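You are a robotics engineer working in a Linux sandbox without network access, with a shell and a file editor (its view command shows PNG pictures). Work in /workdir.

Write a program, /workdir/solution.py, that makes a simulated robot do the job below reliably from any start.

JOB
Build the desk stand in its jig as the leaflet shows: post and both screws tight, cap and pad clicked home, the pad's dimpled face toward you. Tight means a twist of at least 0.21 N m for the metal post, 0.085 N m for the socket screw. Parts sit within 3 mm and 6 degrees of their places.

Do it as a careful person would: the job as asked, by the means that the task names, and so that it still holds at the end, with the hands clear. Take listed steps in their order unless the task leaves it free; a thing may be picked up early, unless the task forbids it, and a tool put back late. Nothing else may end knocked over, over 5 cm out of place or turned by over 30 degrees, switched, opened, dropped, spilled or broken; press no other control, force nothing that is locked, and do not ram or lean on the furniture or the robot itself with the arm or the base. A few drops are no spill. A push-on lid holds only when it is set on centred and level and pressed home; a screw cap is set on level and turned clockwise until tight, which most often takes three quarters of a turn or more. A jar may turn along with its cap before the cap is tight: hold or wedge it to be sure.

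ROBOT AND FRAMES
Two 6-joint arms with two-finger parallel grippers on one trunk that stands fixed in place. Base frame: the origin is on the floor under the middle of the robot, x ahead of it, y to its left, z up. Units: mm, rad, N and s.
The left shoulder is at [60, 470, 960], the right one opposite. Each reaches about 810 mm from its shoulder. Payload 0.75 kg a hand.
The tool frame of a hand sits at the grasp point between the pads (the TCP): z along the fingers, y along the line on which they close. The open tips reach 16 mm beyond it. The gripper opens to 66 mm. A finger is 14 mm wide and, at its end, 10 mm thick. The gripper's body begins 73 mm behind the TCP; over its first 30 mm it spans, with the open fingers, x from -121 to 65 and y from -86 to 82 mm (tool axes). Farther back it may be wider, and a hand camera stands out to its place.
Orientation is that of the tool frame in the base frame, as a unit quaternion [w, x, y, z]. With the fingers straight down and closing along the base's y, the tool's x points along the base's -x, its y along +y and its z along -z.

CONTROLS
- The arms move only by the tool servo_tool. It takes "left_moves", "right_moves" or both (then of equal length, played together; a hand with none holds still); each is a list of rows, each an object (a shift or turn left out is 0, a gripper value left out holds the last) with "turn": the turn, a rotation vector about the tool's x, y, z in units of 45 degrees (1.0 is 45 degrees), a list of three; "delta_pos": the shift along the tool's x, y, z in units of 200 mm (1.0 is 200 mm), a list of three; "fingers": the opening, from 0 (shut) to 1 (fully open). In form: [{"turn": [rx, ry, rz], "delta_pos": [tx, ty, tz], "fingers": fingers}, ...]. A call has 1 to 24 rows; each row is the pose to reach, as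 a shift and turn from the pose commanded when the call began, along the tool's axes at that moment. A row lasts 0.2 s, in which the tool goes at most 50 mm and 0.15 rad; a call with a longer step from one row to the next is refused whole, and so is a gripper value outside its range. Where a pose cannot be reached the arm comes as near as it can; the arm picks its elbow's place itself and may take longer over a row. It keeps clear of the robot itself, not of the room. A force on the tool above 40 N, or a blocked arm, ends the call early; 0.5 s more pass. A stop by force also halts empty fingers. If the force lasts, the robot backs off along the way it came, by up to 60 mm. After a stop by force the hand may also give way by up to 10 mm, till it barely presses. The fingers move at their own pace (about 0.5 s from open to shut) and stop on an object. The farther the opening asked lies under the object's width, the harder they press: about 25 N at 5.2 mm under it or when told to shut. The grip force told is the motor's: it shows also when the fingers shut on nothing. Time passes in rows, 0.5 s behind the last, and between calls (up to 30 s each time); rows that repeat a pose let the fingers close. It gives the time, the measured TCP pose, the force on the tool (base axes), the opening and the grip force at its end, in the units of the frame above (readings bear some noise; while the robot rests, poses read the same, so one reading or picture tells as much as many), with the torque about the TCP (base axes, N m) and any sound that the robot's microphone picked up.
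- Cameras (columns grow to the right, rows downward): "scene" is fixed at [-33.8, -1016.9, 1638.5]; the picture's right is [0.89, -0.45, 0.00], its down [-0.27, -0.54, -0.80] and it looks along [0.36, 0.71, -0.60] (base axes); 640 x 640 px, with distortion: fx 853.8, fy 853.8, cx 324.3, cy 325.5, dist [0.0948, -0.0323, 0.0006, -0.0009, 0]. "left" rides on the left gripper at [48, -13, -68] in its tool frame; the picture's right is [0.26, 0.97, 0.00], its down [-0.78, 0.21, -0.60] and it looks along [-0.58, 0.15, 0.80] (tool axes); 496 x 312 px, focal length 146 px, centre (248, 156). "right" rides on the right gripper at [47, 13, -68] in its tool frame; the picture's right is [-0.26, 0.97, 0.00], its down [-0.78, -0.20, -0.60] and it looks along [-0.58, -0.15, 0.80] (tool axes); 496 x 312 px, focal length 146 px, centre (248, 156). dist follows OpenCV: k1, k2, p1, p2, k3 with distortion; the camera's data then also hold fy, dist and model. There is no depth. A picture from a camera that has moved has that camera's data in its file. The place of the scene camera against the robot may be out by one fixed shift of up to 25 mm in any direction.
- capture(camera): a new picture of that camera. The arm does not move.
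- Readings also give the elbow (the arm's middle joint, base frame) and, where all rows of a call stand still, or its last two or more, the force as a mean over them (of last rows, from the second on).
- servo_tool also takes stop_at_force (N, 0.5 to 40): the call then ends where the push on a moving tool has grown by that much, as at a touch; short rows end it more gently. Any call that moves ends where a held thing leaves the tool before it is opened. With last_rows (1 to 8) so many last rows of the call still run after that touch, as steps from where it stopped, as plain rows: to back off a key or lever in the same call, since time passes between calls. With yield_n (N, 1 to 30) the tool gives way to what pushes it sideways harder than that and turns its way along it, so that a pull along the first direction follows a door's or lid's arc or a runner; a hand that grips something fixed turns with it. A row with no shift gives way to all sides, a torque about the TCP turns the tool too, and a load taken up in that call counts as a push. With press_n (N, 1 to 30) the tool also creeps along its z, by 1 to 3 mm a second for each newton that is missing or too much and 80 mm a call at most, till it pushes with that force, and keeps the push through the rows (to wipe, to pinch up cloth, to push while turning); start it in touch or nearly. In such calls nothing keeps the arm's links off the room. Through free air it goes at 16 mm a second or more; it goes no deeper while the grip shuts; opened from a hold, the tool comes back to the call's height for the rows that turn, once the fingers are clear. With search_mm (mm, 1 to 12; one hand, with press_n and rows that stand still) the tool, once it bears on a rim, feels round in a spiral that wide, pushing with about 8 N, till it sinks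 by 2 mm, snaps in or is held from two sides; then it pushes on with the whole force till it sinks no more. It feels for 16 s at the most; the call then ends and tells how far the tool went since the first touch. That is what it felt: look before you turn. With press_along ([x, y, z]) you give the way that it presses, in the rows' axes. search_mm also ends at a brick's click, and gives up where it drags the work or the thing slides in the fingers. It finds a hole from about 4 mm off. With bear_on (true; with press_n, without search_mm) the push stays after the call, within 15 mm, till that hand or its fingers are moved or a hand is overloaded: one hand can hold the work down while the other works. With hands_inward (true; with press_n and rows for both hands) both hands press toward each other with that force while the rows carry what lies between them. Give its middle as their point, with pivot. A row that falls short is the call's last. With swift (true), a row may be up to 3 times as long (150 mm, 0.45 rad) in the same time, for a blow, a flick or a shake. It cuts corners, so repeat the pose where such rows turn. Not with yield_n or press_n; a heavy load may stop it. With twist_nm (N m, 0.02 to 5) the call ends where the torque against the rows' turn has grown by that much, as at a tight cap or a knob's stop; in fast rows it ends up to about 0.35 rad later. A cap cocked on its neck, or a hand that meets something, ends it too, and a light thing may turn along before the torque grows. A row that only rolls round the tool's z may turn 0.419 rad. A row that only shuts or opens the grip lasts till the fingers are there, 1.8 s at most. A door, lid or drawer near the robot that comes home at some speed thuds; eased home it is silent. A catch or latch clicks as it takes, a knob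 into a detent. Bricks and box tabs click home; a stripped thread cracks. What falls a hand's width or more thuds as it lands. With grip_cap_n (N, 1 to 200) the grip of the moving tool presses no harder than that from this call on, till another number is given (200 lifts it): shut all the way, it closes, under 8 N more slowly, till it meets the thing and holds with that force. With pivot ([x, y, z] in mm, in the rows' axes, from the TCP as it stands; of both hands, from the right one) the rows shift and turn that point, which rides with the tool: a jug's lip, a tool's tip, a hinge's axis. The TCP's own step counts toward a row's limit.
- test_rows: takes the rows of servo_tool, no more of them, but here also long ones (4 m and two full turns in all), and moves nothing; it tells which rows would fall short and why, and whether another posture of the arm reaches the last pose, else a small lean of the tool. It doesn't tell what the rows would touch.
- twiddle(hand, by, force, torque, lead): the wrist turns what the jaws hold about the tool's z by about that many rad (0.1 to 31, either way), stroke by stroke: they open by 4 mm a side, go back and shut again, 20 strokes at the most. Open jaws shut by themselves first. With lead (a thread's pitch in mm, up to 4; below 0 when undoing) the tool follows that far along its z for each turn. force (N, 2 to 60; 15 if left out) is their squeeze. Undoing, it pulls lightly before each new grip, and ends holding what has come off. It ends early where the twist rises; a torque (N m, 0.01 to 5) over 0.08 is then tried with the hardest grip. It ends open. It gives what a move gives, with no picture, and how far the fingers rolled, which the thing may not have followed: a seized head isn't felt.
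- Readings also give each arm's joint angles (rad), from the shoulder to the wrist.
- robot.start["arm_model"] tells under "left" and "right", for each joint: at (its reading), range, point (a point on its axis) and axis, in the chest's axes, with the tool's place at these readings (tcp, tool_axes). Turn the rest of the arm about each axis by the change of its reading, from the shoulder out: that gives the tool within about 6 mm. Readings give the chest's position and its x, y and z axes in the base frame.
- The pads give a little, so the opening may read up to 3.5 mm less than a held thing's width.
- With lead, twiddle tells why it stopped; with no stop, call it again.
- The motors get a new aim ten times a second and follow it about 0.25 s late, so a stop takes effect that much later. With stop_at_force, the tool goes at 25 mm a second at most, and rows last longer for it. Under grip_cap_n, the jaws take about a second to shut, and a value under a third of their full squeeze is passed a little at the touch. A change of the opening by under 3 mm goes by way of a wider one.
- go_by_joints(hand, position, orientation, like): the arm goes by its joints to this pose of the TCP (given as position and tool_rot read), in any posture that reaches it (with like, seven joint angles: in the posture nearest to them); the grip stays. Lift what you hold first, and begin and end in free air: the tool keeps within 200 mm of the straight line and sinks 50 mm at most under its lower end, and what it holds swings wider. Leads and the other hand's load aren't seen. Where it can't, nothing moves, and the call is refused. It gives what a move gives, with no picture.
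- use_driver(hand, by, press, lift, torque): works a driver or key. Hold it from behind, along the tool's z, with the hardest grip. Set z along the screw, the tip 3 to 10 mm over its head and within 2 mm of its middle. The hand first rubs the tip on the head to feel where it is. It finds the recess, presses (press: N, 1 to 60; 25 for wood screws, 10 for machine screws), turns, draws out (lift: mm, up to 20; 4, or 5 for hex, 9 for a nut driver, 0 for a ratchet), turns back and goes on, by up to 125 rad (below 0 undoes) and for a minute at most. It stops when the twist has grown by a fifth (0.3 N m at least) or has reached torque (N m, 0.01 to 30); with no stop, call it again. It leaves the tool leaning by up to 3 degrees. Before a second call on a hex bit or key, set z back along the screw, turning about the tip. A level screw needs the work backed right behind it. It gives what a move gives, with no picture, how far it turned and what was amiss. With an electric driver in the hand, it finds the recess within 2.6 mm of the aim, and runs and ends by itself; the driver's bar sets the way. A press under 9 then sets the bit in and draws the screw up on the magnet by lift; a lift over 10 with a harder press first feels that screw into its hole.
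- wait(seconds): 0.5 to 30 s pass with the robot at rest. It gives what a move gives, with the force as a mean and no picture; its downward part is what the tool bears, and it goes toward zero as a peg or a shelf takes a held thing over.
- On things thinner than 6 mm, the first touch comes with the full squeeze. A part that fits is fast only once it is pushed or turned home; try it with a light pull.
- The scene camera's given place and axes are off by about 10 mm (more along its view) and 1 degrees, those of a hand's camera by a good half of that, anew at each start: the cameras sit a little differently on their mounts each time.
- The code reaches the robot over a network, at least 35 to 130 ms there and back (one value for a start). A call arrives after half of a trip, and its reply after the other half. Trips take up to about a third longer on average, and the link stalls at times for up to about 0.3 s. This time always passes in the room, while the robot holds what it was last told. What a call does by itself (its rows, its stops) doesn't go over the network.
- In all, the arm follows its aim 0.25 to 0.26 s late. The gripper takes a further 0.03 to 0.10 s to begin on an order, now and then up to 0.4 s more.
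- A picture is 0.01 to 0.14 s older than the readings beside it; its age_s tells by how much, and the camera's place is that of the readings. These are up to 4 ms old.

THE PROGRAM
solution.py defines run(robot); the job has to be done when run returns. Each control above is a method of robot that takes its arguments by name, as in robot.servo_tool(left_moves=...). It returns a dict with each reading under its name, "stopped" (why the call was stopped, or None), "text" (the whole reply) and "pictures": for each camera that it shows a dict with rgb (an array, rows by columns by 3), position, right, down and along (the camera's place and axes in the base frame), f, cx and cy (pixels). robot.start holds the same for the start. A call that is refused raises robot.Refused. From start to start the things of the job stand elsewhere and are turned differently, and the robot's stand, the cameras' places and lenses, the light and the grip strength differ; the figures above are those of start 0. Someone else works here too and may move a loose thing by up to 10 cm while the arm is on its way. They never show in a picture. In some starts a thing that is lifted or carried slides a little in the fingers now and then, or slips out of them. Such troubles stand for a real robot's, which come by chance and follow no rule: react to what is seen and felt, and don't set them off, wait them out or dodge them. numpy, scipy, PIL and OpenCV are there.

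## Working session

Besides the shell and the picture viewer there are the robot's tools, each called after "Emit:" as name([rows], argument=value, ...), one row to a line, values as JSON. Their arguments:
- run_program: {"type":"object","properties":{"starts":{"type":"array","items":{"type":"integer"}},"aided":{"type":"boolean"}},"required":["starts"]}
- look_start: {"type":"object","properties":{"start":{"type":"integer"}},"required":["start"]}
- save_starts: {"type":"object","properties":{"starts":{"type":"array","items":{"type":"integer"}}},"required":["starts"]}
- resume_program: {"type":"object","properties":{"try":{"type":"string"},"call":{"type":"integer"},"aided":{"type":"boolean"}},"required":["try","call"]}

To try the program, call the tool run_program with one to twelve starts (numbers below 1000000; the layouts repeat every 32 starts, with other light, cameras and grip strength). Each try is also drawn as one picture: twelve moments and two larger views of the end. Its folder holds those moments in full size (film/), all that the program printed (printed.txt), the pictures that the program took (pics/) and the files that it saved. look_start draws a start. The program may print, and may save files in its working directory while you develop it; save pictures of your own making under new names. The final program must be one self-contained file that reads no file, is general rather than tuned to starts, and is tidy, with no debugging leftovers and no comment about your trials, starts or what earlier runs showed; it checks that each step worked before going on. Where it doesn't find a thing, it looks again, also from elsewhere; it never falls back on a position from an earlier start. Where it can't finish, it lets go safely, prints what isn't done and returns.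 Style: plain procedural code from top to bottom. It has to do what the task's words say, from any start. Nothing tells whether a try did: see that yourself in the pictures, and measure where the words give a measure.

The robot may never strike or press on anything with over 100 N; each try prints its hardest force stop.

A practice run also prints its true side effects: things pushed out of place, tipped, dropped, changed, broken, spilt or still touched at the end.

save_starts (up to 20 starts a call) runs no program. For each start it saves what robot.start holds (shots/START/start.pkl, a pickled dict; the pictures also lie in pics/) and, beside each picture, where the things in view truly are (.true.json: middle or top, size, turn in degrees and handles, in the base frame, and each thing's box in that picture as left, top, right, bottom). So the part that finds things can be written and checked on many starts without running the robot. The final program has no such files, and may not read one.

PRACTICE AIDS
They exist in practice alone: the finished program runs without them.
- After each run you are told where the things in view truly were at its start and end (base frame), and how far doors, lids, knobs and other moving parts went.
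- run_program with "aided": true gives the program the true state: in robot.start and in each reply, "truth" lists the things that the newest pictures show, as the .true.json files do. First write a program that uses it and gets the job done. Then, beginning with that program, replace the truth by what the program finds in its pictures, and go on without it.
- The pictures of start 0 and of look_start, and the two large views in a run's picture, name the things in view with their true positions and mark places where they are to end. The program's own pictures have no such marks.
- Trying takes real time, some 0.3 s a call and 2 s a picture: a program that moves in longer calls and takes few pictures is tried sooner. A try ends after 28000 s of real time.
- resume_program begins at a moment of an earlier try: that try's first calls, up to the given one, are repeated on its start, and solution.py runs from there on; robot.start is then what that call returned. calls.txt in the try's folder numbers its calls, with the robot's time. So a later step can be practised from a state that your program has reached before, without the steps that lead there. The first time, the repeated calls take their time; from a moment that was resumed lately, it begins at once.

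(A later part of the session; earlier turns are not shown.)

```bash
cd /workdir; ls; wc -l src/*; ls runs | tail -15
```

```text
__pycache__
ba.py
ba2.py
build.py
c1.pkl
c1.py
c2.py
c3.pkl
c3.py
c3w.pkl
c4.py
cal.py
calls.py
cmdtrack.py
dbg.py
dev.py
dim.py
e1.py
e2.py
e3.py
e4.py
e45.py
e46.py
e47.py
e48.py
e49.py
e50.py
e51.py
e52.py
e53.py
e54.py
e55.py
ed.py
ex.py
f1.py
f2.pkl
f2.py
f3.py
grab.py
hooks.py
hv.py
inhand.py
kin.py
lg.py
m039.py
m040.py
m042.py
m043.py
m044.py
m045.py
m054.py
m055.py
m057.py
main.py
mp.py
mv.py
nyl_results.txt
o1.txt
o2.txt
ortho.py
part.sh
pics
pk.py
pl.sh
play.py
plshow.py
r1.py
rec.py
rel.py
rel2.py
rep.py
rp.py
runs
shots
show.py
smoke.py
sol_arm.py
sol_full.py
sol_nyl.py
sol_short.py
sol_smoke.py
sol_survey.py
solution.py
src
src_039
src_043
src_044
src_045
src_054
src_057
src_ctx4
src_ctx5
src_ctx6
st_nylon.py
start0
stops.py
summ.py
sv.py
t1.py
t10.py
t11.py
t12.py
t13.py
t14.py
t15.py
t16.py
t17.py
t18.py
t19.py
t2.py
t20.py
t21.py
t22.py
t23.py
t24.py
t25.py
t26.py
t27.py
t28.py
t29.py
t3.py
t30.py
t31.py
t32.py
t33.py
t34.py
t35.py
t36.py
t37.py
t38.py
t39.py
t4.py
t40.py
t41.py
t42.py
t43.py
t44.py
t45.py
t46.py
t47.py
t48.py
t49.py
t5.py
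t50.py
t51.py
t52.py
t53.py
t54.py
t55.py
t56.py
t57.py
t58.py
t59.py
t6.py
t60.py
t61.py
t62.py
t63.py
t64.py
t65.py
t66.py
t7.py
t8.py
t9.py
tracer.py
tt.sh
tv.py
v
variants.json
vis.py
xnyl.py
   330 src/p1_geometry.py
   173 src/p2_filter.py
   322 src/p3_sight.py
   283 src/p4_motion.py
   354 src/p5_finding.py
   778 src/p6_handling.py
   154 src/p7_job.py
  2394 total
055_start99
056_start104
056_start105
056_start107
056_start110
057_start129
057_start130
057_start133
057_start136
057_start140
057_start141
057_start143
057_start146
057_start150
057_start152
```

```bash
cd /workdir; cat src/p7_job.py
```

```text
# ---------------------------------------------------------------- the job

def is_over_seat(name, pose):
    return SEATS[name][0] in ('jig', *state['built']) and np.hypot(*(pose - seat_of(name))[:2, 3]) < 12


def is_where_left(name):
    """Looks for a lost part where it last was: hung on its pin, level or cocked, or else where it stood or was taken up."""
    last, dropped = state['lost'][name], state['dropped'] == name
    state['dropped'] = None
    if is_over_seat(name, last):
        seat, close = seat_of(name), SEATS[name][3]
        level = [raised(seat, height) for height in np.arange(close, 0, -6)]
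        cocked = [raised(seat, close - 4) @ at(yaw=yaw) @ frame(rot_y(33 * DEG)) for yaw in ANY_WAY[::3]]
        return seen_close(name, level + cocked * (kind_of(name) == 'weight'), 3.5)
    if dropped and np.hypot(*(last - state['origin']['spot'])[:2, 3]) > 30:
        return False
    return seen_close(name, lies_like(name, state['origin']['spot'] if dropped else last))


def find_again(name):
    """Looks for a part where it was, then round there, then over the whole bench."""
    if name in state['lost'] and is_where_left(name):
        return
    x, y, _ = middle = middle_of(name, state['lost'].get(name, at(450, -80, TABLE)))
    hand = min(HANDS, key=lambda hand: np.linalg.norm(middle - SHOULDER[hand]))
    out = np.arctan2(y - SHOULDER[hand][1], x - SHOULDER[hand][0])
    ring = [(x - 90 * np.cos(a), y - 90 * np.sin(a), a / DEG, 10) for a in out + np.array([-90, -45, 0, 45, 90]) * DEG]
    near = (max(x - 140, BENCH[0]), x + 140, y - 140, y + 140)
    whole = [(hand, [(x + 25, y - 30, heading + 25, tilt) for x, y, heading, tilt in STATIONS[hand]]) for hand in HANDS]
    views = []
    for box, rounds, heights in ((near, [(hand, ring)], (895, 935, 975, 1015)), (BENCH, whole, (935, 975, 1015))):
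        for hand, stations in rounds:
            views += tour(hand, stations, heights)
        poses = likely_poses(name, views, plan_views(views, box, 1.8), box, True) if views else []
        take_reply(state['reply'])
        if any(seen_close(name, lies_like(name, pose)) for _, pose in poses[:3 if box is near else 8]):
            return
    raise RuntimeError('the ' + name + ' is not to be seen')


def take(name, aside=False):
    """Gets a part into a hand that can fit it, by way of a free spot where that is needed, or only sets it aside."""
    for attempt in range(7):
        if name in SCREWS and name in things:
            lose(name, False)
        if name not in things:
            find_again(name)
        make_room(name)
        if name == 'arm' and is_lying(pose_of(name)):
            topple(name)
            continue
        way = plan_carry(name, attempt > 2, aside)
        failed = state['failed']
        state['failed'] = failed + [(name, (resting(name) @ way['grip'])[:3, 1])]
        if not approach(name, way, .03 * attempt):
            state['failed'] = failed
            lose(name, False)
            continue
        pick(name, way)
        state['failed'] = failed
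        if way['spot'] is not None:
            set_down(name, way)
        if way['spot'] is None or aside:
            return way
    raise RuntimeError('the ' + name + ' could not be taken')


def slid_home(name):
    """Looks whether a part that left the fingers over its seat has found the way down by itself."""
    if name in things or name not in state['lost'] or not is_over_seat(name, state['lost'][name]):
        return False
    if not is_seated(name, state['origin']['hand'], state['lost'][name], .42):
        del things[name]
    return name in things


def fit(name):
    if name not in state['built'] and not slid_home(name):
        if name == 'arm':
            centre('collar', SEATS['arm'][1][:3, 3], 2.5)
        way = take(name)
        insert(name, way)
        if not let_go(name, way):
            lose(name, True)
            raise RuntimeError('the ' + name + ' is not on its seat')
    state['built'] += [name] * (name not in state['built'])
    state['dropped'] = None
    if kind_of(name) == 'cup':
        centre(name, np.zeros(3), 1)
        bed(name, *SEATS[name][:2])
    if name in THREADS:
        tighten(name)


def back_off():
    """Puts a held part back where it was, and lifts the hands clear."""
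    for hand in HANDS:
        state['trim'][hand] = np.zeros(3)
        if held_by(hand):
            set_down(held_by(hand), state['origin'], 80)
        elif arm_room(hand, [pose_of(hand)], gap_of(hand))[0] < 15:
            open_and_rise(hand, gap_of(hand) - 8)


def persist(step, *arguments):
    """Does a step, and starts it anew after a trouble or after a search that came up empty."""
    for attempt in range(6):
        try:
            if attempt:
                back_off()
            return step(*arguments)
        except (RuntimeError, LookupError, ValueError, state['robot'].Refused) as trouble:
            print('Trouble:', trouble)
    raise RuntimeError('gave up')


def clear_jig():
    """Sets aside the screws that stand on the jig."""
    for name in SCREWS:
        x, y, _ = apply(invert(pose_of('jig')), (pose_of(name) if name in things else state['lost'].get(name, at()))[:3, 3])
        if np.hypot(x, y) < 68 or (0 < x < 200 and abs(y) < 50):
            take(name, aside=True)


def build(names):
    for name in names:
        persist(fit, name)
        persist(secure)
        state['done'].append(name)


def withdraw():
    back_off()
    for hand in HANDS:
        park(hand)


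def run(robot):
    begin(robot)
    for hand in HANDS:
        seat_camera(view_from(hand, robot.start['pictures'][hand]))
    try:
        persist(survey)
        persist(clear_jig)
        build(SEATS)
        if clicks_due() > 0:
            print('Not done: the cap or the pad has not clicked')
    except RuntimeError:
        print('Not done:', ', '.join(name for name in SEATS if name not in state['done']))
    try:
        persist(withdraw)
    except RuntimeError:
        print('Not done: the hands are not back at the sides')
```

```bash
cd /workdir; cat src/p5_finding.py
```

```text
# ---------------------------------------------------------------- finding

CELL, SURE = 2., .36
GROUNDS, PERCHES = TABLE + np.array([0, 6, 8]), TABLE + np.array([4, 12, 18])
BENCH = (230, 810, -590, 430)
# Where the hands look from: x, y, heading and tilt in degrees.
STATIONS = {
    'right': [(340, -430, 0, 0), (340, -240, -20, 0), (340, -120, 30, 0), (340, 0, 0, 0), (440, -10, 35, 15), (440, -130, -10, 15),
              (520, -130, 20, 30), (440, -280, 20, 15), (540, -280, -15, 30), (640, -350, -25, 18), (650, -480, 25, 18),
              (550, -450, 0, 30), (440, -450, -20, 15)],
    'left': [(340, 340, 0, 0), (340, 190, 20, 0), (340, 60, -30, 0), (340, -30, 0, 0), (440, 0, -35, 15), (520, 50, -20, 30),
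             (440, 130, 10, 15), (540, 180, 15, 30), (550, 330, 0, 30), (440, 320, -10, 15)]}
ACROSS = np.arange(-130, -49, 2.) * DEG
# How the tones (mat, dark, unlike all round it, and a constant) speak for a thing: on its top and round its foot.
TONES = dict.fromkeys(('foot', 'dome', 'sleeve', 'collar', 'cap', 'holder', 'pad'), ((0, 1, 0, 0), (0, -1, 0, 0)))
TONES.update(dict.fromkeys(FIXTURES, ((-1, -1, 0, 1), (1, 0, 0, -1))))
TONES.update(dict.fromkeys(('post', 'weight', 'nylon', 'cup'), ((-1, -1, 0, 1), (0, -1, 0, 0))))
TONES.update(arm=((-1, 0, 0, 1), (1, 0, 0, -1)), screw=((0, 0, 3, 0), (0, -1, -1, 0)))


def recall(view):
    """Sets the arm's readings back to those of an earlier view and gives the camera's pose."""
    set_joints(view['hand'], view['joints'])
    return locate_camera(view['hand'])[0]


def tones_of(view):
    """For each pixel: how much it is mat, dark, and a small spot unlike its surroundings."""
    colour = cv2.GaussianBlur(view['rgb'].astype(np.float32), (0, 0), .6)
    green = (colour[..., 1] - colour[..., 0]) / (colour[..., 1] + 15)
    mat = view['free'] & (green > .25) & (colour[..., 1] > 70)
    mat_green, mat_light = (np.median(green[mat]), np.median(colour[mat, 1])) if mat.sum() > 300 else (.5, 160)
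    dark = np.clip((.8 - colour[..., 1] / mat_light) / .25, 0, 1)
    usual = cv2.medianBlur(view['rgb'], 21)
    mat = np.clip(2 * green / mat_green - .6, 0, 1) * (1 - dark)
    odd = (np.clip(4 * abs(colour - usual).max(2) / (usual[..., 1] + mat_light / 4), 0, 1) * (1 - mat)).astype(np.float32)
    ends = [np.round(10 * np.array([np.cos(a), np.sin(a)])).astype(int) for a in np.arange(0, 180, 11.25) * DEG]
    strokes = [cv2.line(np.zeros((21, 21), np.uint8), (10 - end).tolist(), (10 + end).tolist(), 1) for end in ends]
    spot = odd - np.max([cv2.morphologyEx(odd, cv2.MORPH_OPEN, stroke) for stroke in strokes], axis=0)
    return np.dstack([mat, dark, spot * (usual[..., 1] > .6 * mat_light), view['free']]).astype(np.float32)


def unexplained(view):
    """What a view shows beyond the known things: tones, with the plates passing for mat, and the rays through both ends of each edge."""
    camera, tones, shown = recall(view), tones_of(view), np.ones(view['free'].shape, np.uint8)

    def paint(image, name, solid, value):
        ahead = apply(invert(camera) @ pose_of(name), outline_of([solid]))
        if (ahead[:, 2] > 15).any():
            cv2.fillConvexPoly(image, cv2.convexHull(project(view, ahead[ahead[:, 2] > 15]).round().astype(np.int32)), value)
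        return image

    for name in FIXTURES if 'rack' in things else ():
        tones[..., 0] = paint(tones[..., 0].copy(), name, SHAPES[name][0], 1)
    for name in things:
        for solid in SHAPES[kind_of(name)][name in FIXTURES:]:
            paint(shown, name, solid, 0)
    shown = cv2.erode(shown, np.ones((3, 3)))
    tones[..., 3] *= shown
    rows, columns = np.nonzero(view['edges'].any(2) * shown)
    double = view['edges'][rows, columns] @ [1, 1j]
    pixels = np.array([np.c_[columns - k * np.sin(np.angle(double) / 2), rows + k * np.cos(np.angle(double) / 2)] for k in (0, 1)])
    rays = np.dstack([(pixels - view['centre']) / view['f'], np.ones(pixels.shape[:2])]) @ camera[:3, :3].T
    return dict(view, camera=camera, tones=(255 * tones.clip(0, 1)).astype(np.uint8), strengths=abs(double),
                slopes=rays[..., :2] @ [1, 1j] / np.maximum(-rays[..., 2], .05))


def plan_views(views, box, blur):
    views = [unexplained(view) for view in views]
    return functools.cache(lambda height: plan_view(views, height, box, blur))


def plan_view(views, height, box, blur):
    """The views' edges, as doubled angles, and their tones, laid on a level plane and averaged."""
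    xs, ys = np.arange(box[0], box[1], CELL), np.arange(box[2], box[3], CELL)
    grid = np.dstack([*np.meshgrid(xs, ys, indexing='ij'), np.full((len(xs), len(ys)), height)]).astype(np.float32)
    edges, tones, cover = 0, 0, 1e-3
    for view in views:
        camera = view['camera']
        drop = np.float32(camera[2, 3] - height)
        start, end = camera[:2, 3] @ [1, 1j] + drop * view['slopes']
        i, j = ((start.real - box[0]) / CELL).round().astype(int), ((start.imag - box[2]) / CELL).round().astype(int)
        on = (i >= 0) & (i < len(xs)) & (j >= 0) & (j < len(ys))
        marks = (view['strengths'] * (end - start) ** 2 / (abs(end - start) * CELL + 1e-9))[on]
        laid = np.dstack([np.bincount((i * len(ys) + j)[on], part, grid.size // 3).reshape(grid.shape[:2])
                          for part in (marks.real, marks.imag)]).astype(np.float32)
        ahead = apply(invert(camera).astype(np.float32), grid)
        shown = cv2.remap(view['tones'], *project(view, ahead).astype(np.float32).transpose(2, 0, 1), cv2.INTER_LINEAR) / np.float32(255)
        weight = shown[..., 3:] * np.clip(drop / np.linalg.norm(ahead, axis=2, keepdims=True), 0, 1) ** 4
        edges, tones, cover = edges + weight * widened(laid, blur / CELL), tones + weight * shown[..., :3], cover + weight
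    return np.dstack([edges / (cover + .1), tones / (cover + [0, 0, .15])]).astype(np.float16)


@functools.cache
def template(kind, posture):
    """What a kind of thing shows in plan views: level edges with their weights, points on its top, points round its foot."""
    solids, radius, lie = SHAPES[kind], BALL[kind][1], POSTURES[kind][posture]
    points, ways = edge_points(solids, apply(invert(lie), FREE * UP), max(2., radius / 9))
    eyes = apply(invert(lie), np.array([(150 * np.cos(a), 150 * np.sin(a), 300) for a in np.arange(6) * 60 * DEG]))
    weights = np.mean([~hidden(solids, points, eye, -.15) for eye in eyes], axis=0) ** 2
    points, ways = apply(lie, points), ways @ lie[:3, :3].T
    keep = (weights > .1) & (abs(ways[:, 2]) < .5)
    span, heights = np.linspace(-radius - 7, radius + 7, 41), np.arange(.5, top_of(kind, lie))
    floor = np.c_[np.repeat(span, 41), np.tile(span, 41), np.zeros(41 * 41)] + middle_of(kind, lie) * [1, 1, 0]
    away = np.array([clearance(solids, apply(invert(lie), floor + height * UP)) for height in heights])
    tops = (floor + np.outer(((away < 0) * heights[:, None]).max(0) + .5, UP))[away.min(0) < -min(1, heights[-1] / 4)]
    around = floor[(away.min(0) > 3) & (away.min(0) < 5 + radius / 12)]
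    return (points[keep], ways[keep] @ [1, 1j, 0], weights[keep] / weights[keep].sum(),
            tops[::len(tops) // 25 + 1], around[::len(around) // 25 + 1])


def sightings(kind, plans, box, yaws, base=TABLE, count=4, posture=0):
    """The free places in a box where a kind of thing fits the plan views best: (merit, pose)."""
    points, ways, weights, tops, around = template(kind, posture)
    border, shape = int(2 * BALL[kind][1] / CELL) + 8, plans(TABLE).shape[:2]

    @functools.cache
    def padded(height, layer):
        plan = plans(height).astype(np.float32)
        image = plan[..., layer] if layer < 2 else plan[..., 2:] @ np.float32(TONES[kind][layer - 2][:3]) + TONES[kind][layer - 2][3]
        return np.pad(image, border)

    def add(merit, points, yaw, layer, shares):
        cells = (points @ rot_z(yaw).T / CELL).round().astype(int) + border
        for (i, j, _), height, share in zip(cells, np.round((base + points[:, 2]) / 3) * 3, np.broadcast_to(shares, len(points))):
            cv2.scaleAdd(padded(height, layer)[i:i + shape[0], j:j + shape[1]], share, merit, merit)

    best, best_yaw = np.full(shape, -1, np.float32), np.zeros(shape)
    for yaw in yaws:
        merit = np.zeros(shape, np.float32)
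        double = weights * (ways * np.exp(1j * yaw)) ** 2
        add(merit, points, yaw, 0, double.real)
        add(merit, points, yaw, 1, double.imag)
        add(merit, tops, yaw, 2, .3 / len(tops))
        add(merit, around, yaw, 3, .3 / len(around))
        best_yaw[merit > best] = yaw
        best = np.maximum(best, merit)
    best[cv2.blur(mat_in(plans), (border, border)) < .15] = -1
    found = []
    for _ in range(80):
        i, j = np.unravel_index(best.argmax(), shape)
        pose = at(box[0] + i * CELL, box[2] + j * CELL, base, best_yaw[i, j]) @ POSTURES[kind][posture]
        if base in (*grounds(middle_of(kind, pose)), *PERCHES) and has_room(kind, pose):
            found.append((best[i, j], pose))
        cv2.circle(best, (int(j), int(i)), 7, -1, -1)
        if len(found) == count:
            break
    return found


def mat_in(plans):
    return plans(TABLE)[..., 2].astype(np.float32)


def grounds(point):
    """The heights on which a part may rest at a point: the table's or a plate's, and both near the plate's edge."""
    for name in [name for name in FIXTURES if name in things]:
        plate = SHAPES[name][0]
        outside = clearance([plate], apply(invert(pose_of(name)), point) * [1, 1, 0] + 3 * UP)
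        if outside < 6:
            return [TABLE + plate[4], TABLE][:1 + int(outside > -1)]
    return [TABLE]


def grounded(name, pose):
    """The pose in which a part rests on the ground at its place."""
    pose = levelled(name, pose)
    return raised(pose, min(np.array(grounds(middle_of(name, pose))) - apply(pose, OUTLINE[kind_of(name)])[:, 2].min(), key=abs))


def has_room(name, pose):
    """Whether a thing at a pose stays clear of all other known things; a part may lie over a plate, or round a peg of its board."""
    points = np.vstack([apply(pose, OUTLINE[kind_of(name)]), middle_of(name, pose)])
    points[:, 2] = np.maximum(points[:, 2], TABLE + (2.5 if name in FIXTURES else 9.5))
    return room_round(points[:-1], [name]).min() > -2 and room_round(points[-1:], [name, 'tray', 'board'])[0] > -2


def refine(views, names, least=.3):
    for view in views:
        recall(view)
        for name in names:
            track(view, name, least)


def find_jig(views):
    box, found = (230, 620, -400, 220), []
    for view in views:
        if view['middling']:
            found += [(*best, recall(view)) for best in sightings('jig', plan_views([view], box, 5), box, ACROSS[::2], count=1)]
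    _, pose, camera = max(found, key=lambda best: best[0])
    put('jig', None, pose, spread(20, .1, .1, 5))
    refine(sorted(views, key=lambda view: np.linalg.norm(recall(view)[:2, 3] - camera[:2, 3])), ['jig'], .35)


def find_fixtures(plans):
    find_leaflet(mat_in(plans))
    for name in FIXTURES[1:]:
        put(name, None, sightings(name, plans, BENCH, ACROSS, count=1)[0][1], spread(4, .1, .1, 2))


def find_leaflet(mat):
    cells, found = np.dstack(np.mgrid[-125:126, -125:126, :1][..., 0]) * CELL, []
    for yaw in np.arange(-105, -74) * DEG:
        local = cells @ rot_z(yaw)
        away = clearance([block(0, 17, -1, 1, 420, 24)], local)
        inside, rim = away < 0, (away > 0) & (away < 12) & (local[..., 1] < 29)
        merit = cv2.filter2D(mat, -1, rim / rim.sum() - inside / inside.sum())
        i, j = np.unravel_index(merit.argmax(), merit.shape)
        found.append((merit[i, j], at(BENCH[0] + i * CELL, BENCH[2] + j * CELL, TABLE, yaw)))
    state['leaflet'] = max(found, key=lambda best: best[0])[1]


def backing(name, pose, views, doubt=(2.5, 5)):
    """How well the nearest views bear out a part at a pose, give or take a doubt."""
    supports = []
    for view in sorted(views, key=lambda view: np.linalg.norm(recall(view)[:3, 3] - pose[:3, 3])):
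        found = match(view, recall(view), name, pose, shift_doubt(name, pose, *doubt))
        supports += [found['support']] if found else []
        if len(supports) == 4:
            break
    return sum(supports) / max(len(supports), min(len(views), 2))


def likely_poses(name, views, plans, box, fallen=False):
    """The places where the views show a loose part, from the best on: (merit, pose). A fallen one may be perched on something."""
    kind = kind_of(name)
    things.pop(name, None)
    counts = (12, 12, 10) if kind == 'screw' else (5,) if not fallen else (4, 2, 2) if kind in SMALL else (4, 2, 2, 2, 2, 2)
    found = [(merit + 1.5 * backing(name, pose, views, (2.5, 5, 4 if base in PERCHES else .1)), pose)
             for posture in range(len(POSTURES[kind]) if fallen else 1) for base, count in zip([*GROUNDS, *PERCHES], counts)
             for merit, pose in sightings(kind, plans, box, [0] if kind in ROUND and not posture else ANY_WAY, base, count, posture)]
    ranked = []
    for merit, pose in sorted(found, key=lambda best: -best[0]):
        if all(apart(name, pose, name, other) > 12 for _, other in ranked):
            ranked.append((merit, pose))
    return ranked


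def apart(name, pose, other, other_pose):
    return np.linalg.norm((middle_of(name, pose) - middle_of(other, other_pose))[:2])


def share_out(names, views, plans):
    """Gives parts that look alike the places that fit them best in all."""
    def worth(choice):
        pairs = itertools.combinations([(name, pose) for name, (_, pose) in zip(names, choice)], 2)
        return sum(merit for merit, _ in choice) - sum(apart(*a, *b) < 38 for a, b in pairs) * FREE

    choices = itertools.product(*[likely_poses(name, views, plans, BENCH) for name in names])
    for name, (_, pose) in zip(names, max(choices, key=worth, default=())):
        put_loose(name, pose)


def tour(hand, stations, heights):
    """Takes a view from each station, at the first of some heights that is free."""
    park(OTHER[hand])
    views = []
    for x, y, heading, tilt in stations:
        poses = [within_reach(hand, tool_pose((x, y, height), heading * DEG, tilt * DEG), 584) for height in heights]
        for T in [T for T in poses if can_be_at(hand, T)][:1]:
            travel(hand, T, gap=OPENING)
            views.append(dict(snapshot(hand), middling=x < 400 and abs(y) < 130))
            track_all(views[-1], None)
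    return views


def can_be_at(hand, T):
    return joints_allow(hand, T) and arm_room(hand, [T], OPENING)[0] > 8


def peek(point, aside):
    """Takes a hand to a close look at a point, from aside by an angle. Gives that view in a list, or no view."""
    choices = []
    for hand, turn, tilt, back in itertools.product(HANDS, np.arange(-120, 121, 30) * DEG, np.arange(0, 49, 12) * DEG, (25, 50, 80, 120)):
        out = point - SHOULDER[hand]
        cost = back / 25 + (tilt / .5) ** 2 + ((turn - aside) / .5) ** 2 + np.linalg.norm(out) / 100
        choices.append((cost, hand, tool_pose(point, np.arctan2(out[1], out[0]) + turn, tilt) @ at(z=-back)))
    for cost, hand, T in sorted(choices, key=lambda choice: choice[0]):
        if can_be_at(hand, T) and room_round(np.linspace(apply(T, MOUNT[hand][:3, 3]), point, 20)[:-4]).min() > 0:
            park(OTHER[hand])
            travel(hand, T, gap=OPENING)
            view = snapshot(hand)
            track_all(view, None)
            return [view]
    return []


def lies_like(name, pose):
    """A pose, and for a part that can fall over the other ways in which it may stand or lie at that place."""
    if name == 'arm' and is_lying(pose):
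        bar = at(44.5, 0, 6.65)
        return [pose @ bar @ frame(np.diag([x, y, x * y])) @ invert(bar) for x in (1, -1) for y in (1, -1)]
    if name == 'arm' or kind_of(name) not in LYING:
        return [pose]
    middle = middle_of(name, pose)
    places = [at(*middle[:2], height) for height in grounds(middle)]
    return [pose, *places] + [places[-1] @ at(yaw=yaw) @ LYING[kind_of(name)][0] for yaw in ANY_WAY[::4]]


def seen_close(name, guesses, height=.1):
    """Looks closely from two sides at a place where a part may be in one of some poses. Keeps the pose that the views bear out."""
    point = np.r_[middle_of(name, guesses[0])[:2], max(top_of(name, pose) for pose in guesses)]
    views, small = peek(point, -.6) + peek(point, .6), kind_of(name) in SMALL
    if views:
        pose = max(guesses, key=lambda pose: backing(name, pose, views, (4, 10, height)))
        put_loose(name, pose, height if height > 1 else 3 if small else 5)
        refine(views, [name])
        pose, flat = pose_of(name), grounded(name, pose_of(name))
        low = (pose - flat)[2, 3] < 12 if small else (pose - flat)[2, 3] < 3.5 and lean_of(name, pose) < ASKEW
        if height < 1 and low and has_room(name, flat):
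            put_loose(name, flat)
            refine(views, [name])
        toned = kind_of(name) != 'nylon' or has_its_tone(views[-1], name, .27)
        if not toned or backing(name, pose_of(name), views, (1, 2, height)) < SURE or height < 1 and not has_room(name, pose_of(name)):
            del things[name]
    take_reply(state['reply'])
    return name in things


def survey():
    """Looks over the bench with both hands and finds everything on it. The screws are so small that they need a close look."""
    things.clear()
    places = find_things([view for hand in HANDS for view in tour(hand, STATIONS[hand], [975])])[:10]
    take_reply(state['reply'])
    empty = []
    for name in SCREWS:
        while places and not seen_close(name, lies_like(name, places[0])):
            empty.append(places.pop(0))
        del places[:1]
    state['lost'].update(zip([name for name in SCREWS if name not in things], empty))


def find_things(views):
    """Places the fixtures and the larger parts. Gives the likely places of the screws."""
    find_jig(views)
    find_fixtures(plan_views(views, BENCH, 2.5))
    refine(views, FIXTURES, .35)
    put('pad', 'rack', at(z=9), spread(1.5, .3, 1, 1.5))
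    for k, number in enumerate('12'):
        put('weight' + number, 'tray', at(-47.5 + 95 * k, 0, 16), spread(.6, .2, .1, 0))
        put('nylon' + number, 'board', at(BOARD_POSTS[k], 0, 16), spread(.4, .2, .1, 0))
        put('cup' + number, 'board', at(BOARD_POSTS[k + 2], 0, 16), spread(.5, .2, .1, 0))
    plans = plan_views(views, BENCH, 2)
    for names in (('dome', 'foot'), ('sleeve', 'post', 'collar', 'cap'), ('arm', 'holder')):
        share_out(names, views, plans)
    refine(views, list(things))
    plans = plan_views(views, BENCH, 1.6)
    state['mat'] = mat_in(plans)
    for name in NAMES[len(FIXTURES):]:
        if name in things and things[name]['on'] is None:
            cells = (apply(pose_of(name), OUTLINE[kind_of(name)])[:, :2] - BENCH[::2]) / CELL
            cv2.fillConvexPoly(state['mat'], cv2.convexHull(cells[:, ::-1].round().astype(np.int32)), 1)
    return [pose for _, pose in likely_poses(SCREWS[0], views, plans, BENCH)]
```

```bash
cd /workdir; sed -n 1,420p src/p6_handling.py
```

```text
# ---------------------------------------------------------------- choosing a grip

ALL_ROUND, TAB_IN_VIEW, LENGTHWISE, CROSSWISE = range(24), range(1, 12), (0, 12), (6, 18)
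# Where a part may be pinched: along it, the fingertips' height on it, its width there, the headings, the cost.
GRIPS = {
    'foot': [(0, 16, 15.6, TAB_IN_VIEW, 0), (0, 16, 15.6, ALL_ROUND, 4)],
    'weight': [(0, .3, 56, ALL_ROUND, 0)],
    'dome': [(0, 25, 39, ALL_ROUND, 0)],
    'post': [(0, 63, 32, ALL_ROUND, 0), (0, 91, 21.2, ALL_ROUND, 1)],
    'sleeve': [(0, 59, 40, ALL_ROUND, 0)],
    'collar': [(0, 3, 42, ALL_ROUND, 0), (50, 19, 10.2, ALL_ROUND, 30)],
    'cap': [(0, 2, 39.2, ALL_ROUND, 0)],
    'nylon': [(0, -6, 24, ALL_ROUND, 0), (0, -2.5, 24, ALL_ROUND, 1), (0, .3, 24, ALL_ROUND, 3)],
    'arm': [(35, 2, 17.5, LENGTHWISE, 0), (89, 19, 10.2, ALL_ROUND, 30)],
    'cup': [(0, .6, 22, ALL_ROUND, 0)],
    'screw': [(0, 12, 9.6, ALL_ROUND, 0)],
    'holder': [(34, 17, 17.5, LENGTHWISE, 0), (0, 2, 24, ALL_ROUND, 2), (34, 17, 24, CROSSWISE, 3), (34, 20, 26, ALL_ROUND, 30)],
    'pad': [(0, 90, 8, LENGTHWISE, 0), (0, 70, 8, LENGTHWISE, 1)],
}
# The same for a part that lies; the fingers only stand beside the arm, to push it over.
LYING_GRIPS = {'post': [(-3, 9, 32, LENGTHWISE, 0)], 'sleeve': [(0, 13, 40, LENGTHWISE, 0)],
               'screw': [(6, .8, 9.6, LENGTHWISE, 0), (.2, .8, 18.5, CROSSWISE, 6)], 'arm': [(17, 16.5, 0, range(0, 24, 3), 0)]}
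SQUEEZE = {'nylon': 7.8}
# A block that is pinched askew may turn in the fingers as far as its narrow side.
NARROWEST = {'holder': 17.5}
# Where each part ends: on what, where on it, how far above that its way is free, and where it begins to fit closely.
SEATS = {
    'foot': ('jig', at(z=8), 5, 5),
    'weight1': ('foot', at(z=4), 48, 31),
    'weight2': ('foot', at(z=10), 42, 25),
    'dome': ('foot', at(z=4), 48, 18.5),
    'post': ('foot', at(z=42), 10, 10),
    'sleeve': ('post', at(), 111, 81),
    'collar': ('post', at(z=81.7), 30, 30),
    'cap': ('post', at(z=102), 9, 9),
    'nylon1': ('collar', at(50, 0, 12), 19, 19),
    'arm': ('collar', at(50, 0, 14), 17, 17),
    'cup1': ('arm', at(z=13.3), 4.4, 4.4),
    'nylon2': ('arm', at(89, 0, 13.3), 19, 19),
    'screw1': ('cup1', at(z=.2), 6, 5.7),
    'holder': ('arm', at(89, 0, 15.3), 17, 17),
    'cup2': ('holder', at(z=13.3), 4.4, 4.4),
    'screw2': ('cup2', at(z=.2), 6, 5.7),
    'pad': ('holder', at(34, 0, 11.5), 20.5, 20.5),
}
HEADINGS = np.arange(0, 360, 15) * DEG
TILTS = np.array([0, 6, 12, 18, 24, 30, 36, 42, 48, 55, 62, -12, -24, -36]) * DEG
RELAY_COST = 5
# How much wider than a part the fingers open: as a rule, and where room is short.
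SPARES = (18, 8)


def seat_of(name):
    """Where a part is to end, turned as the jig is."""
    base, place = SEATS[name][:2]
    T, jig = pose_of(base) @ place, pose_of('jig')
    if name in FORKS:
        way = apply(jig, FORKS[name]) - T[:3, 3]
        return at(*T[:3, 3], np.arctan2(way[1], way[0]))
    return T @ at(yaw=yaw_of(jig) - yaw_of(T))


def lift_for(name):
    return 45 if name == 'pad' else 25


@functools.cache
def grips_of(kind, posture):
    """The tool's poses on a part, its widths and the costs, in rows that differ only by a turn about the part's axis."""
    grips, widths, costs = [], [], []
    for along, tips, width, headings, cost in (LYING_GRIPS if posture else GRIPS)[kind]:
        fingers = np.vstack([finger_points(FINGER_POINTS, side, width + 4) for side in (-1, 1)])
        turns = headings if not posture else ALL_ROUND if kind in ROUND else [0]
        for tilt, ahead in itertools.product(TILTS, HEADINGS[list(headings)] if posture else [0]):
            point = np.array([along, 0, tips + 6.8 * np.cos(tilt) + 4.3 * abs(np.sin(tilt))])
            grips.append([at(yaw=turn) @ invert(POSTURES[kind][posture]) @ tool_pose(point, ahead, tilt) if posture
                          else tool_pose(point, turn, tilt) for turn in HEADINGS])
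            widths.append(width)
            costs.append([cost + (tilt / .5) ** 2 if k in turns and clearance(SHAPES[kind], apply(grip, fingers)).min() > 0 else FREE
                          for k, grip in enumerate(grips[-1])])
    return np.array(grips), widths, np.array(costs)


def grips_on(name):
    return grips_of(kind_of(name), posture_of(name, pose_of(name)))


def resting(name):
    """How a part lies: level, unless it is clearly askew."""
    pose = pose_of(name)
    return pose if lean_of(name, pose) > ASKEW and kind_of(name) not in SMALL and name not in state['built'] else levelled(name, pose)


def closing_lines(name):
    return (resting(name) @ grips_on(name)[0])[..., :3, 1]


def grip_room(name, hand, poses, gap, lift):
    return np.minimum(*(arm_room(hand, [raised(T, up) for T in poses], min(OPENING, gap), [name]) for up in (0, lift)))


def efforts(name, pose, lift=25, spares=SPARES):
    """For each hand and grip, what it costs to hold a part at a pose and to lift it from there; FREE where it can't."""
    grips, widths, own = grips_on(name)
    costs = np.full((len(HANDS), *own.shape), FREE)
    for h, hand in enumerate(HANDS):
        for row, poses in enumerate(pose @ grips):
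            able = [k for k, T in enumerate(poses)
                    if own[row, k] < FREE and abs(T[2, 1]) < .3 and joints_allow(hand, T) and joints_allow(hand, raised(T, lift))]
            for narrow, spare in enumerate(spares):
                room = grip_room(name, hand, poses[able], widths[row] + spare, lift) if able else []
                for k, free in zip(able, room):
                    q, far = joints_for(hand, poses[k]), max(0, stretch(hand, poses[k]) - 545)
                    if free > -5 * narrow:
                        costs[h, row, k] = ((q[5] / 2.2) ** 2 + (q[3] / .8) ** 2 + (far / 25) ** 2 + 8 * abs(poses[k, 2, 1])
                                            + (6 / (free + 1) if free > 0 else 6 - 8 * free) + 6 * narrow)
                able = [k for k, free in zip(able, room) if -10 < free <= 0]
    return costs


def best_way(name, taking, giving=0., precise=True):
    """The cheapest hand and grip for a carry. A round part may arrive at any turn; a precise carry wants a view from above."""
    grips, widths, own = grips_on(name)
    giving = giving + np.zeros_like(taking)
    if precise:
        eyes = (grips @ MOUNT['right'])[..., :3, 3]
        giving += own + (np.arctan2(np.hypot(eyes[..., 0], eyes[..., 1]), eyes[..., 2]) / .7) ** 2
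    taking = taking + (0 if precise else np.minimum(own, 2 + own / 8))
    total = taking + (giving.min(2, keepdims=True) if kind_of(name) in ROUND else giving)
    h, row, k = np.unravel_index(total.argmin(), total.shape)
    turn = HEADINGS[giving[h, row].argmin()] - HEADINGS[k] if kind_of(name) in ROUND else 0
    return {'cost': total[h, row, k], 'hand': HANDS[h], 'grip': grips[row, k], 'width': widths[row], 'turn': turn, 'spot': None}


def cheapest(name, ways):
    way = min(ways, key=lambda way: way['cost'])
    if way['cost'] >= FREE / 2:
        raise RuntimeError('no grip reaches the ' + name)
    return way


def free_spots(name):
    """Places on the mat, clear of everything, that lie well for one hand or for both."""
    kind = kind_of(name)
    points = np.array([(x, y, TABLE + 9) for x in range(260, 540, 15) for y in range(-450, 400, 15)], float)
    radius = 22 + np.hypot(*(apply(resting(name), OUTLINE[kind]) - middle_of(name, resting(name)))[:, :2].T).max()
    cells = ((points[:, :2] - BENCH[::2]) / CELL).astype(int)
    mat = cv2.blur(state['mat'], (int(radius),) * 2)[tuple(cells.T)]
    points = points[(mat > .8) & (room_round(points, [name]) > radius - 7) & (room_round(points - 8 * UP, [name]) > 8)]
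    far = np.array([abs(np.hypot(*(points - SHOULDER[hand])[:, :2].T) - 400) for hand in HANDS])
    spots = []
    for order_of_merit in (far[0], far[1], far.max(0), far.max(0), far.max(0)):
        apart = [p for p in points[np.argsort(order_of_merit)] if all(np.linalg.norm(p - other) > 70 for other in spots)]
        spots += apart[:1]
    return [at(x, y, TABLE) for x, y, _ in spots]


def relay(name, taking, spot, onward):
    """The way to a spot on the mat, with the cost of going on from there."""
    there = efforts(name, spot, lift_for(name))
    way = best_way(name, taking, there, False)
    return dict(way, spot=spot, cost=way['cost'] / 2 + RELAY_COST + onward(there))


def plan_raising(name):
    """The way to stand a fallen part up, or else to lay it so that this can be done."""
    taking, spots = efforts(name, resting(name)), free_spots(name)
    standing = [efforts(name, spot) for spot in spots]
    ways = [dict(best_way(name, taking, there, False), spot=spot) for spot, there in zip(spots, standing)]
    if all(way['cost'] > 3 * RELAY_COST for way in ways):
        ways += [relay(name, taking, spot @ at(yaw=yaw) @ LYING[kind_of(name)][0],
                       lambda there: best_way(name, there, np.min(standing, axis=0), False)['cost'])
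                 for spot in spots[:3] for yaw in HEADINGS[::2]]
    return cheapest(name, ways or [{'cost': FREE}])


def plan_carry(name, direct=False, aside=False):
    """The way to take a part to its seat, or else to a spot from which that goes better."""
    kind = kind_of(name)
    if posture_of(name, pose_of(name)):
        return plan_raising(name)
    taking, lowest = efforts(name, resting(name), lift_for(name)), SEATS[name][3] - 8 if kind == 'nylon' else 2
    taking += 8 * sum(abs(closing_lines(name) @ line) > .9 for other, line in state['failed'] if other == name)
    giving = 0 if aside else efforts(name, raised(seat_of(name), lowest), SEATS[name][2] + 10 - lowest, [7])
    ways = [best_way(name, taking, FREE if aside else giving)]
    if ways[0]['cost'] > (FREE / 2 if direct else RELAY_COST + (9 if kind == 'nylon' else 5)) and name != 'pad':
        ways += [relay(name, taking, spot @ at(yaw=yaw) @ at(*-BALL[kind][0][:2]), lambda there: best_way(name, there, giving)['cost'])
                 for spot in free_spots(name) for yaw in ([0] if kind in ROUND else HEADINGS[::3])]
    return cheapest(name, ways)


# ---------------------------------------------------------------- handling

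HOVER, DRAG = 3., 40.
LIGHT, FIRM = 2.8, 3.6
# Where a part is tried on its seat, round by round: strides along the line of sight, where the doubt is greatest, and across it.
PECKS = (((0, 0), (0, 0), (1, 0), (-1, 0)),
         ((0, 0), (.5, .8), (-.5, -.8), (-.5, .8), (.5, -.8)),
         ((0, 0), (2, 0), (-2, 0), (1.5, .8), (-1.5, -.8), (1.5, -.8), (-1.5, .8), (0, 1.6), (0, -1.6)))
STRIDES = {'screw': 1, 'pad': 1.7}
CREEP, SLIDE = np.array([.5, .1, .5, .5 * DEG, 3 * DEG, .5 * DEG]), np.array([2.5, .1, 2.5, 1.5 * DEG, 7 * DEG, 4 * DEG])


def grip_pose(name, way, height=0.):
    return within_reach(way['hand'], raised(resting(name) @ way['grip'], height))


def approach(name, way, lenience=0.):
    """Brings the open hand over a part. Gives whether the part is there."""
    hand, loose, was = way['hand'], things[name]['on'] is None, pose_of(name)
    least = (.25 if not loose else SURE if kind_of(name) in SMALL else .3) - lenience
    clear = top_of(name, was) - apply(grip_pose(name, way), PINCH)[2] + 7
    spare = max(np.linspace(*SPARES, 5), key=lambda spare: min(
        spare / 2, np.round(grip_room(name, hand, [grip_pose(name, way, 6)], way['width'] + spare, 19)[0])))
    park(OTHER[hand])
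    travel(hand, grip_pose(name, way, clear + 30), gap=min(OPENING, way['width'] + spare))
    for side, turn in ((2.5, 2), (6, 10)):
        if loose:
            loosen_on_ground(name, side, turn)
        before = middle_of(name, pose_of(name))
        support = look(hand, name)
        if support > least or not loose:
            break
    if side > 5 and np.linalg.norm(middle_of(name, pose_of(name)) - before) > 8:
        return False
    if support > .15:
        move(hand, grip_pose(name, way, clear + 6), pace=20)
        closer = look(hand, name)
        support = np.clip(support, closer, closer + .1)
    return support > least


def grasp(name, way):
    """Takes the fingers down round a part and shuts them."""
    hand, slack = way['hand'], .65 if kind_of(name) in SMALL else 1.1
    height = pose_of(hand)[2, 3] - grip_pose(name, way)[2, 3]
    move(hand, grip_pose(name, way, height - 4), grip_pose(name, way, 3), pace=12)
    look(hand, name)
    settle(hand, grip_pose(name, way), PINCH, 1.2 * slack, slack, 5)
    if kind_of(name) == 'nylon' and pose_of(name)[2, 3] < grounds(pose_of(name)[:3, 3])[0] + 2:
        bear_down(hand, LIGHT, 2)
        relax(hand)
    for _ in range(3):
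        set_gap(hand, 0, SQUEEZE.get(kind_of(name), 200))
        if gap_of(hand) < way['width'] + .5:
            break
    if not NARROWEST.get(name, way['width']) - 5 < gap_of(hand) < way['width'] + 4:
        open_and_rise(hand, way['width'])
        if name not in state['built']:
            lose(name, False)
        raise RuntimeError('the fingers missed the ' + name)


def pick(name, way):
    """Grasps a part and lifts it. The fingers centre it between them and set it upright in that direction."""
    hand, grip = way['hand'], way['grip']
    grasp(name, way)
    state['origin'] = dict(way, turn=0, spot=resting(name))
    hand_over(name, hand)
    things[name]['width'] = NARROWEST.get(name, way['width'])
    pinch = at(*apply(grip, PINCH), np.arctan2(-grip[0, 1], grip[1, 1]))
    loosen(name, np.array([.7, 2, .4, 2 * DEG, 1.5 * DEG, 2 * DEG]), pinch)
    pin(name, pinch, hand, invert(grip) @ pinch, np.array([FREE, .2, FREE, .7 * DEG, FREE, FREE]))
    loosen(name, spread(0, 0, 7 * (kind_of(name) == 'nylon'), 14 * (name in NARROWEST) * abs(np.sin(2 * yaw_of(pinch)))), pinch)
    move(hand, within_reach(hand, raised(pose_of(hand), lift_for(name))), pace=10)
    look_at_load(hand)


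def look_at_load(hand, jolt=1.):
    """Looks how the held part lies in the fingers. It creeps a little with each jolt, and with a full one it may have slid.

    Gives whether it shows about as well as at first.
    """
    name, view = held_by(hand), snapshot(hand)
    pinch = invert(things[name]['pose']) @ frame(p=PINCH)
    loosen(name, jolt * CREEP, pinch)
    loosen(name, spread(0, 0, 0, jolt * {'foot': 4, 'collar': 2}.get(name, 0)), frame(p=pinch[:3, 3]))
    if jolt == 1 and name not in SCREWS:
        cov, unmoved = state['cov'].copy(), support_of(view, name, FREE)
        loosen(name, SLIDE, pinch)
        if support_of(view, name, FREE) < unmoved + .05:
            state['cov'] = cov
        else:
            things[name]['gauged'] = False
    support = track_all(view, name)
    things[name]['gauged'] = True
    return support > max(.25, .6 * things[name].setdefault('support', support))


def watch_load(hand, jolt=1.):
    if not look_at_load(hand, jolt) and held_by(hand) in ('collar', *FORKS):
        raise RuntimeError('the ' + held_by(hand) + ' has swung round in the fingers')


def bear_down(hand, push, way, held_up=0.):
    """Sinks by a way at most, until the hand is held up by a push. Gives the mm of command by which it is held up."""
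    floor = apply(pose_of(hand), PINCH)[2] - way
    while held_up < push / STIFFNESS and way > 0:
        step = min(way + 1.5, 2 + push / STIFFNESS - held_up, 6)
        held_up += step - sink(hand, step)
        way = apply(pose_of(hand), PINCH)[2] - floor
    return held_up


def open_and_rise(hand, width):
    set_gap(hand, min(OPENING, width + 14))
    move(hand, within_reach(hand, raised(pose_of(hand), 35)), pace=12)


def set_down(name, way, detour=0):
    """Puts the held part on its spot. The pad has to find the slots of its rack."""
    hand, spot, clear = way['hand'], way['spot'], lift_for(name) - 22

    def over(height):
        return within_reach(hand, raised(spot, height) @ at(yaw=way['turn']) @ invert(things[name]['pose']))

    travel(hand, over(lift_for(name) + detour))
    look_at_load(hand)
    for aside in (0, 1.5, -1.5, 3, -3) if name == 'pad' else (0,):
        move(hand, over(clear + 5), pace=10)
        settle(hand, over(clear) @ at(y=aside), PINCH, 1 if name == 'pad' else 3, 1.5, 3)
        bear_down(hand, LIGHT, 12)
        if pose_of(name)[2, 3] < spot[2, 3] + clear - 7:
            glide(hand, over(1) @ at(y=aside))
            break
    flat = levelled(name, pose_of(name))
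    put_loose(name, raised(flat, spot[2, 3] - flat[2, 3]))
    open_and_rise(hand, way['width'])
    look(hand, name)


def topple(name):
    """Pushes a part that lies on its side back onto its underside, with the shut fingers."""
    way = cheapest(name, [best_way(name, efforts(name, resting(name)))])
    hand = way['hand']
    if approach(name, way):
        set_gap(hand, 0)
        move(hand, grip_pose(name, way, 3), pace=12)
        settle(hand, grip_pose(name, way), PINCH, 2.5, 1.1, 4)
        move(hand, within_reach(hand, at(*-26 * resting(name)[:3, 2]) @ pose_of(hand)), pace=6)
        open_and_rise(hand, 0)
    lose(name, False)


def drag_rack(steps):
    """Draws the rack a step nearer by its pad, or pushes it a step back."""
    way = cheapest('pad', [best_way('pad', efforts('pad', resting('pad')))])
    hand = way['hand']
    approach('pad', way)
    grasp('pad', way)
    state['drags'] += steps
    start, pull = pose_of(hand), at(*-steps * DRAG * pose_of('rack')[:3, 1])
    move(hand, raised(start, 4), raised(pull @ start, 4), raised(pull @ start, 1), pace=5)
    things['rack']['pose'] = at(*(pose_of(hand) - start)[:2, 3]) @ things['rack']['pose']
    loosen_on_ground('rack', 3, 3)
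    loosen('pad', spread(1.5, .3, 1, 1))
    open_and_rise(hand, way['width'])
    look(hand, 'pad')


def is_hemmed_in(name):
    """Whether a part is hard to get at behind the rack, and the rack has room to give way."""
    x, y, _ = apply(invert(pose_of('rack')), pose_of(name)[:3, 3])
    plate = apply(pose_of('rack') @ at(y=-DRAG), outline_of(SHAPES['rack'][:1]))
    return abs(x) < 150 and y > 25 and room_round(plate, ['rack', 'pad']).min() > 2 and efforts(name, resting(name)).min() > 7


def make_room(name):
    """Draws the rack away from a part behind it. Before the pad leaves it, the rack goes back to within a step of its place."""
    while state['drags'] < 2 and is_hemmed_in(name):
        drag_rack(1)
    if name == 'pad' and state['drags'] > 1:
        drag_rack(-1)


def over_seat(name, height):
    """The tool's pose that has the held part at a height over its seat; a round part keeps the turn that it has."""
    return seat_of(name) @ at(z=height, yaw=state['turn']) @ invert(things[name]['pose'])


def above_seat(name):
    seat = seat_of(name)
    return rot_z(yaw_of(seat)) @ apply(invert(seat), pose_of(name)[:3, 3])


def bring(name, way):
    hand, (_, _, free, close) = way['hand'], SEATS[name]
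    state.update(turn=way['turn'], play=0)
    travel(hand, within_reach(hand, over_seat(name, free + 25)))
    if name != 'pad':
        may_have_shifted()
    watch_load(hand)
    move(hand, over_seat(name, free + 9), pace=10)
    watch_load(hand, .3)
    if free > close + 10:
        move(hand, over_seat(name, free + 4), over_seat(name, close + 7), pace=8)
        watch_load(hand, .3)


def may_have_shifted(scale=1):
    """The stand has play in its nest, the collar turns on the post, and the arm and the holder swing in their forks."""
    for name, deviations in (('foot', spread(.3, 0, .05, .3)), ('collar', spread(.1, .1, .4, 1.2 * scale))):
        if name in state['built']:
            loosen(name, deviations)
    for name in FORKS:
        if name in state['built']:
            base, place = SEATS[name][:2]
            loosen(name, spread(.3, .15, .3, .8 * scale), invert(things[name]['pose']) @ at(*FORKS[name]))
            pin(name, at(z=7), base, place @ at(z=7, yaw=yaw_of(invert(pose_of(base)) @ pose_of(name))), spread(.6, FREE, FREE, FREE))


def line_up(name, hand, shift):
    """Holds the part just over its seat, where the shoulder alone will swing it in."""
    spot, (_, _, free, close) = things[name]['pose'][:3, 3], SEATS[name]
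    height = HOVER + (free - close if free < close + 10 else 0)

    def goal():
        down = joint_effects(hand, apply(pose_of(hand), spot))[:3, 1]
        hover = np.clip(above_seat(name)[2] - close, height - 1, height + 1)
        return at(*(hover * down / down[2] + shift)) @ over_seat(name, close)
```

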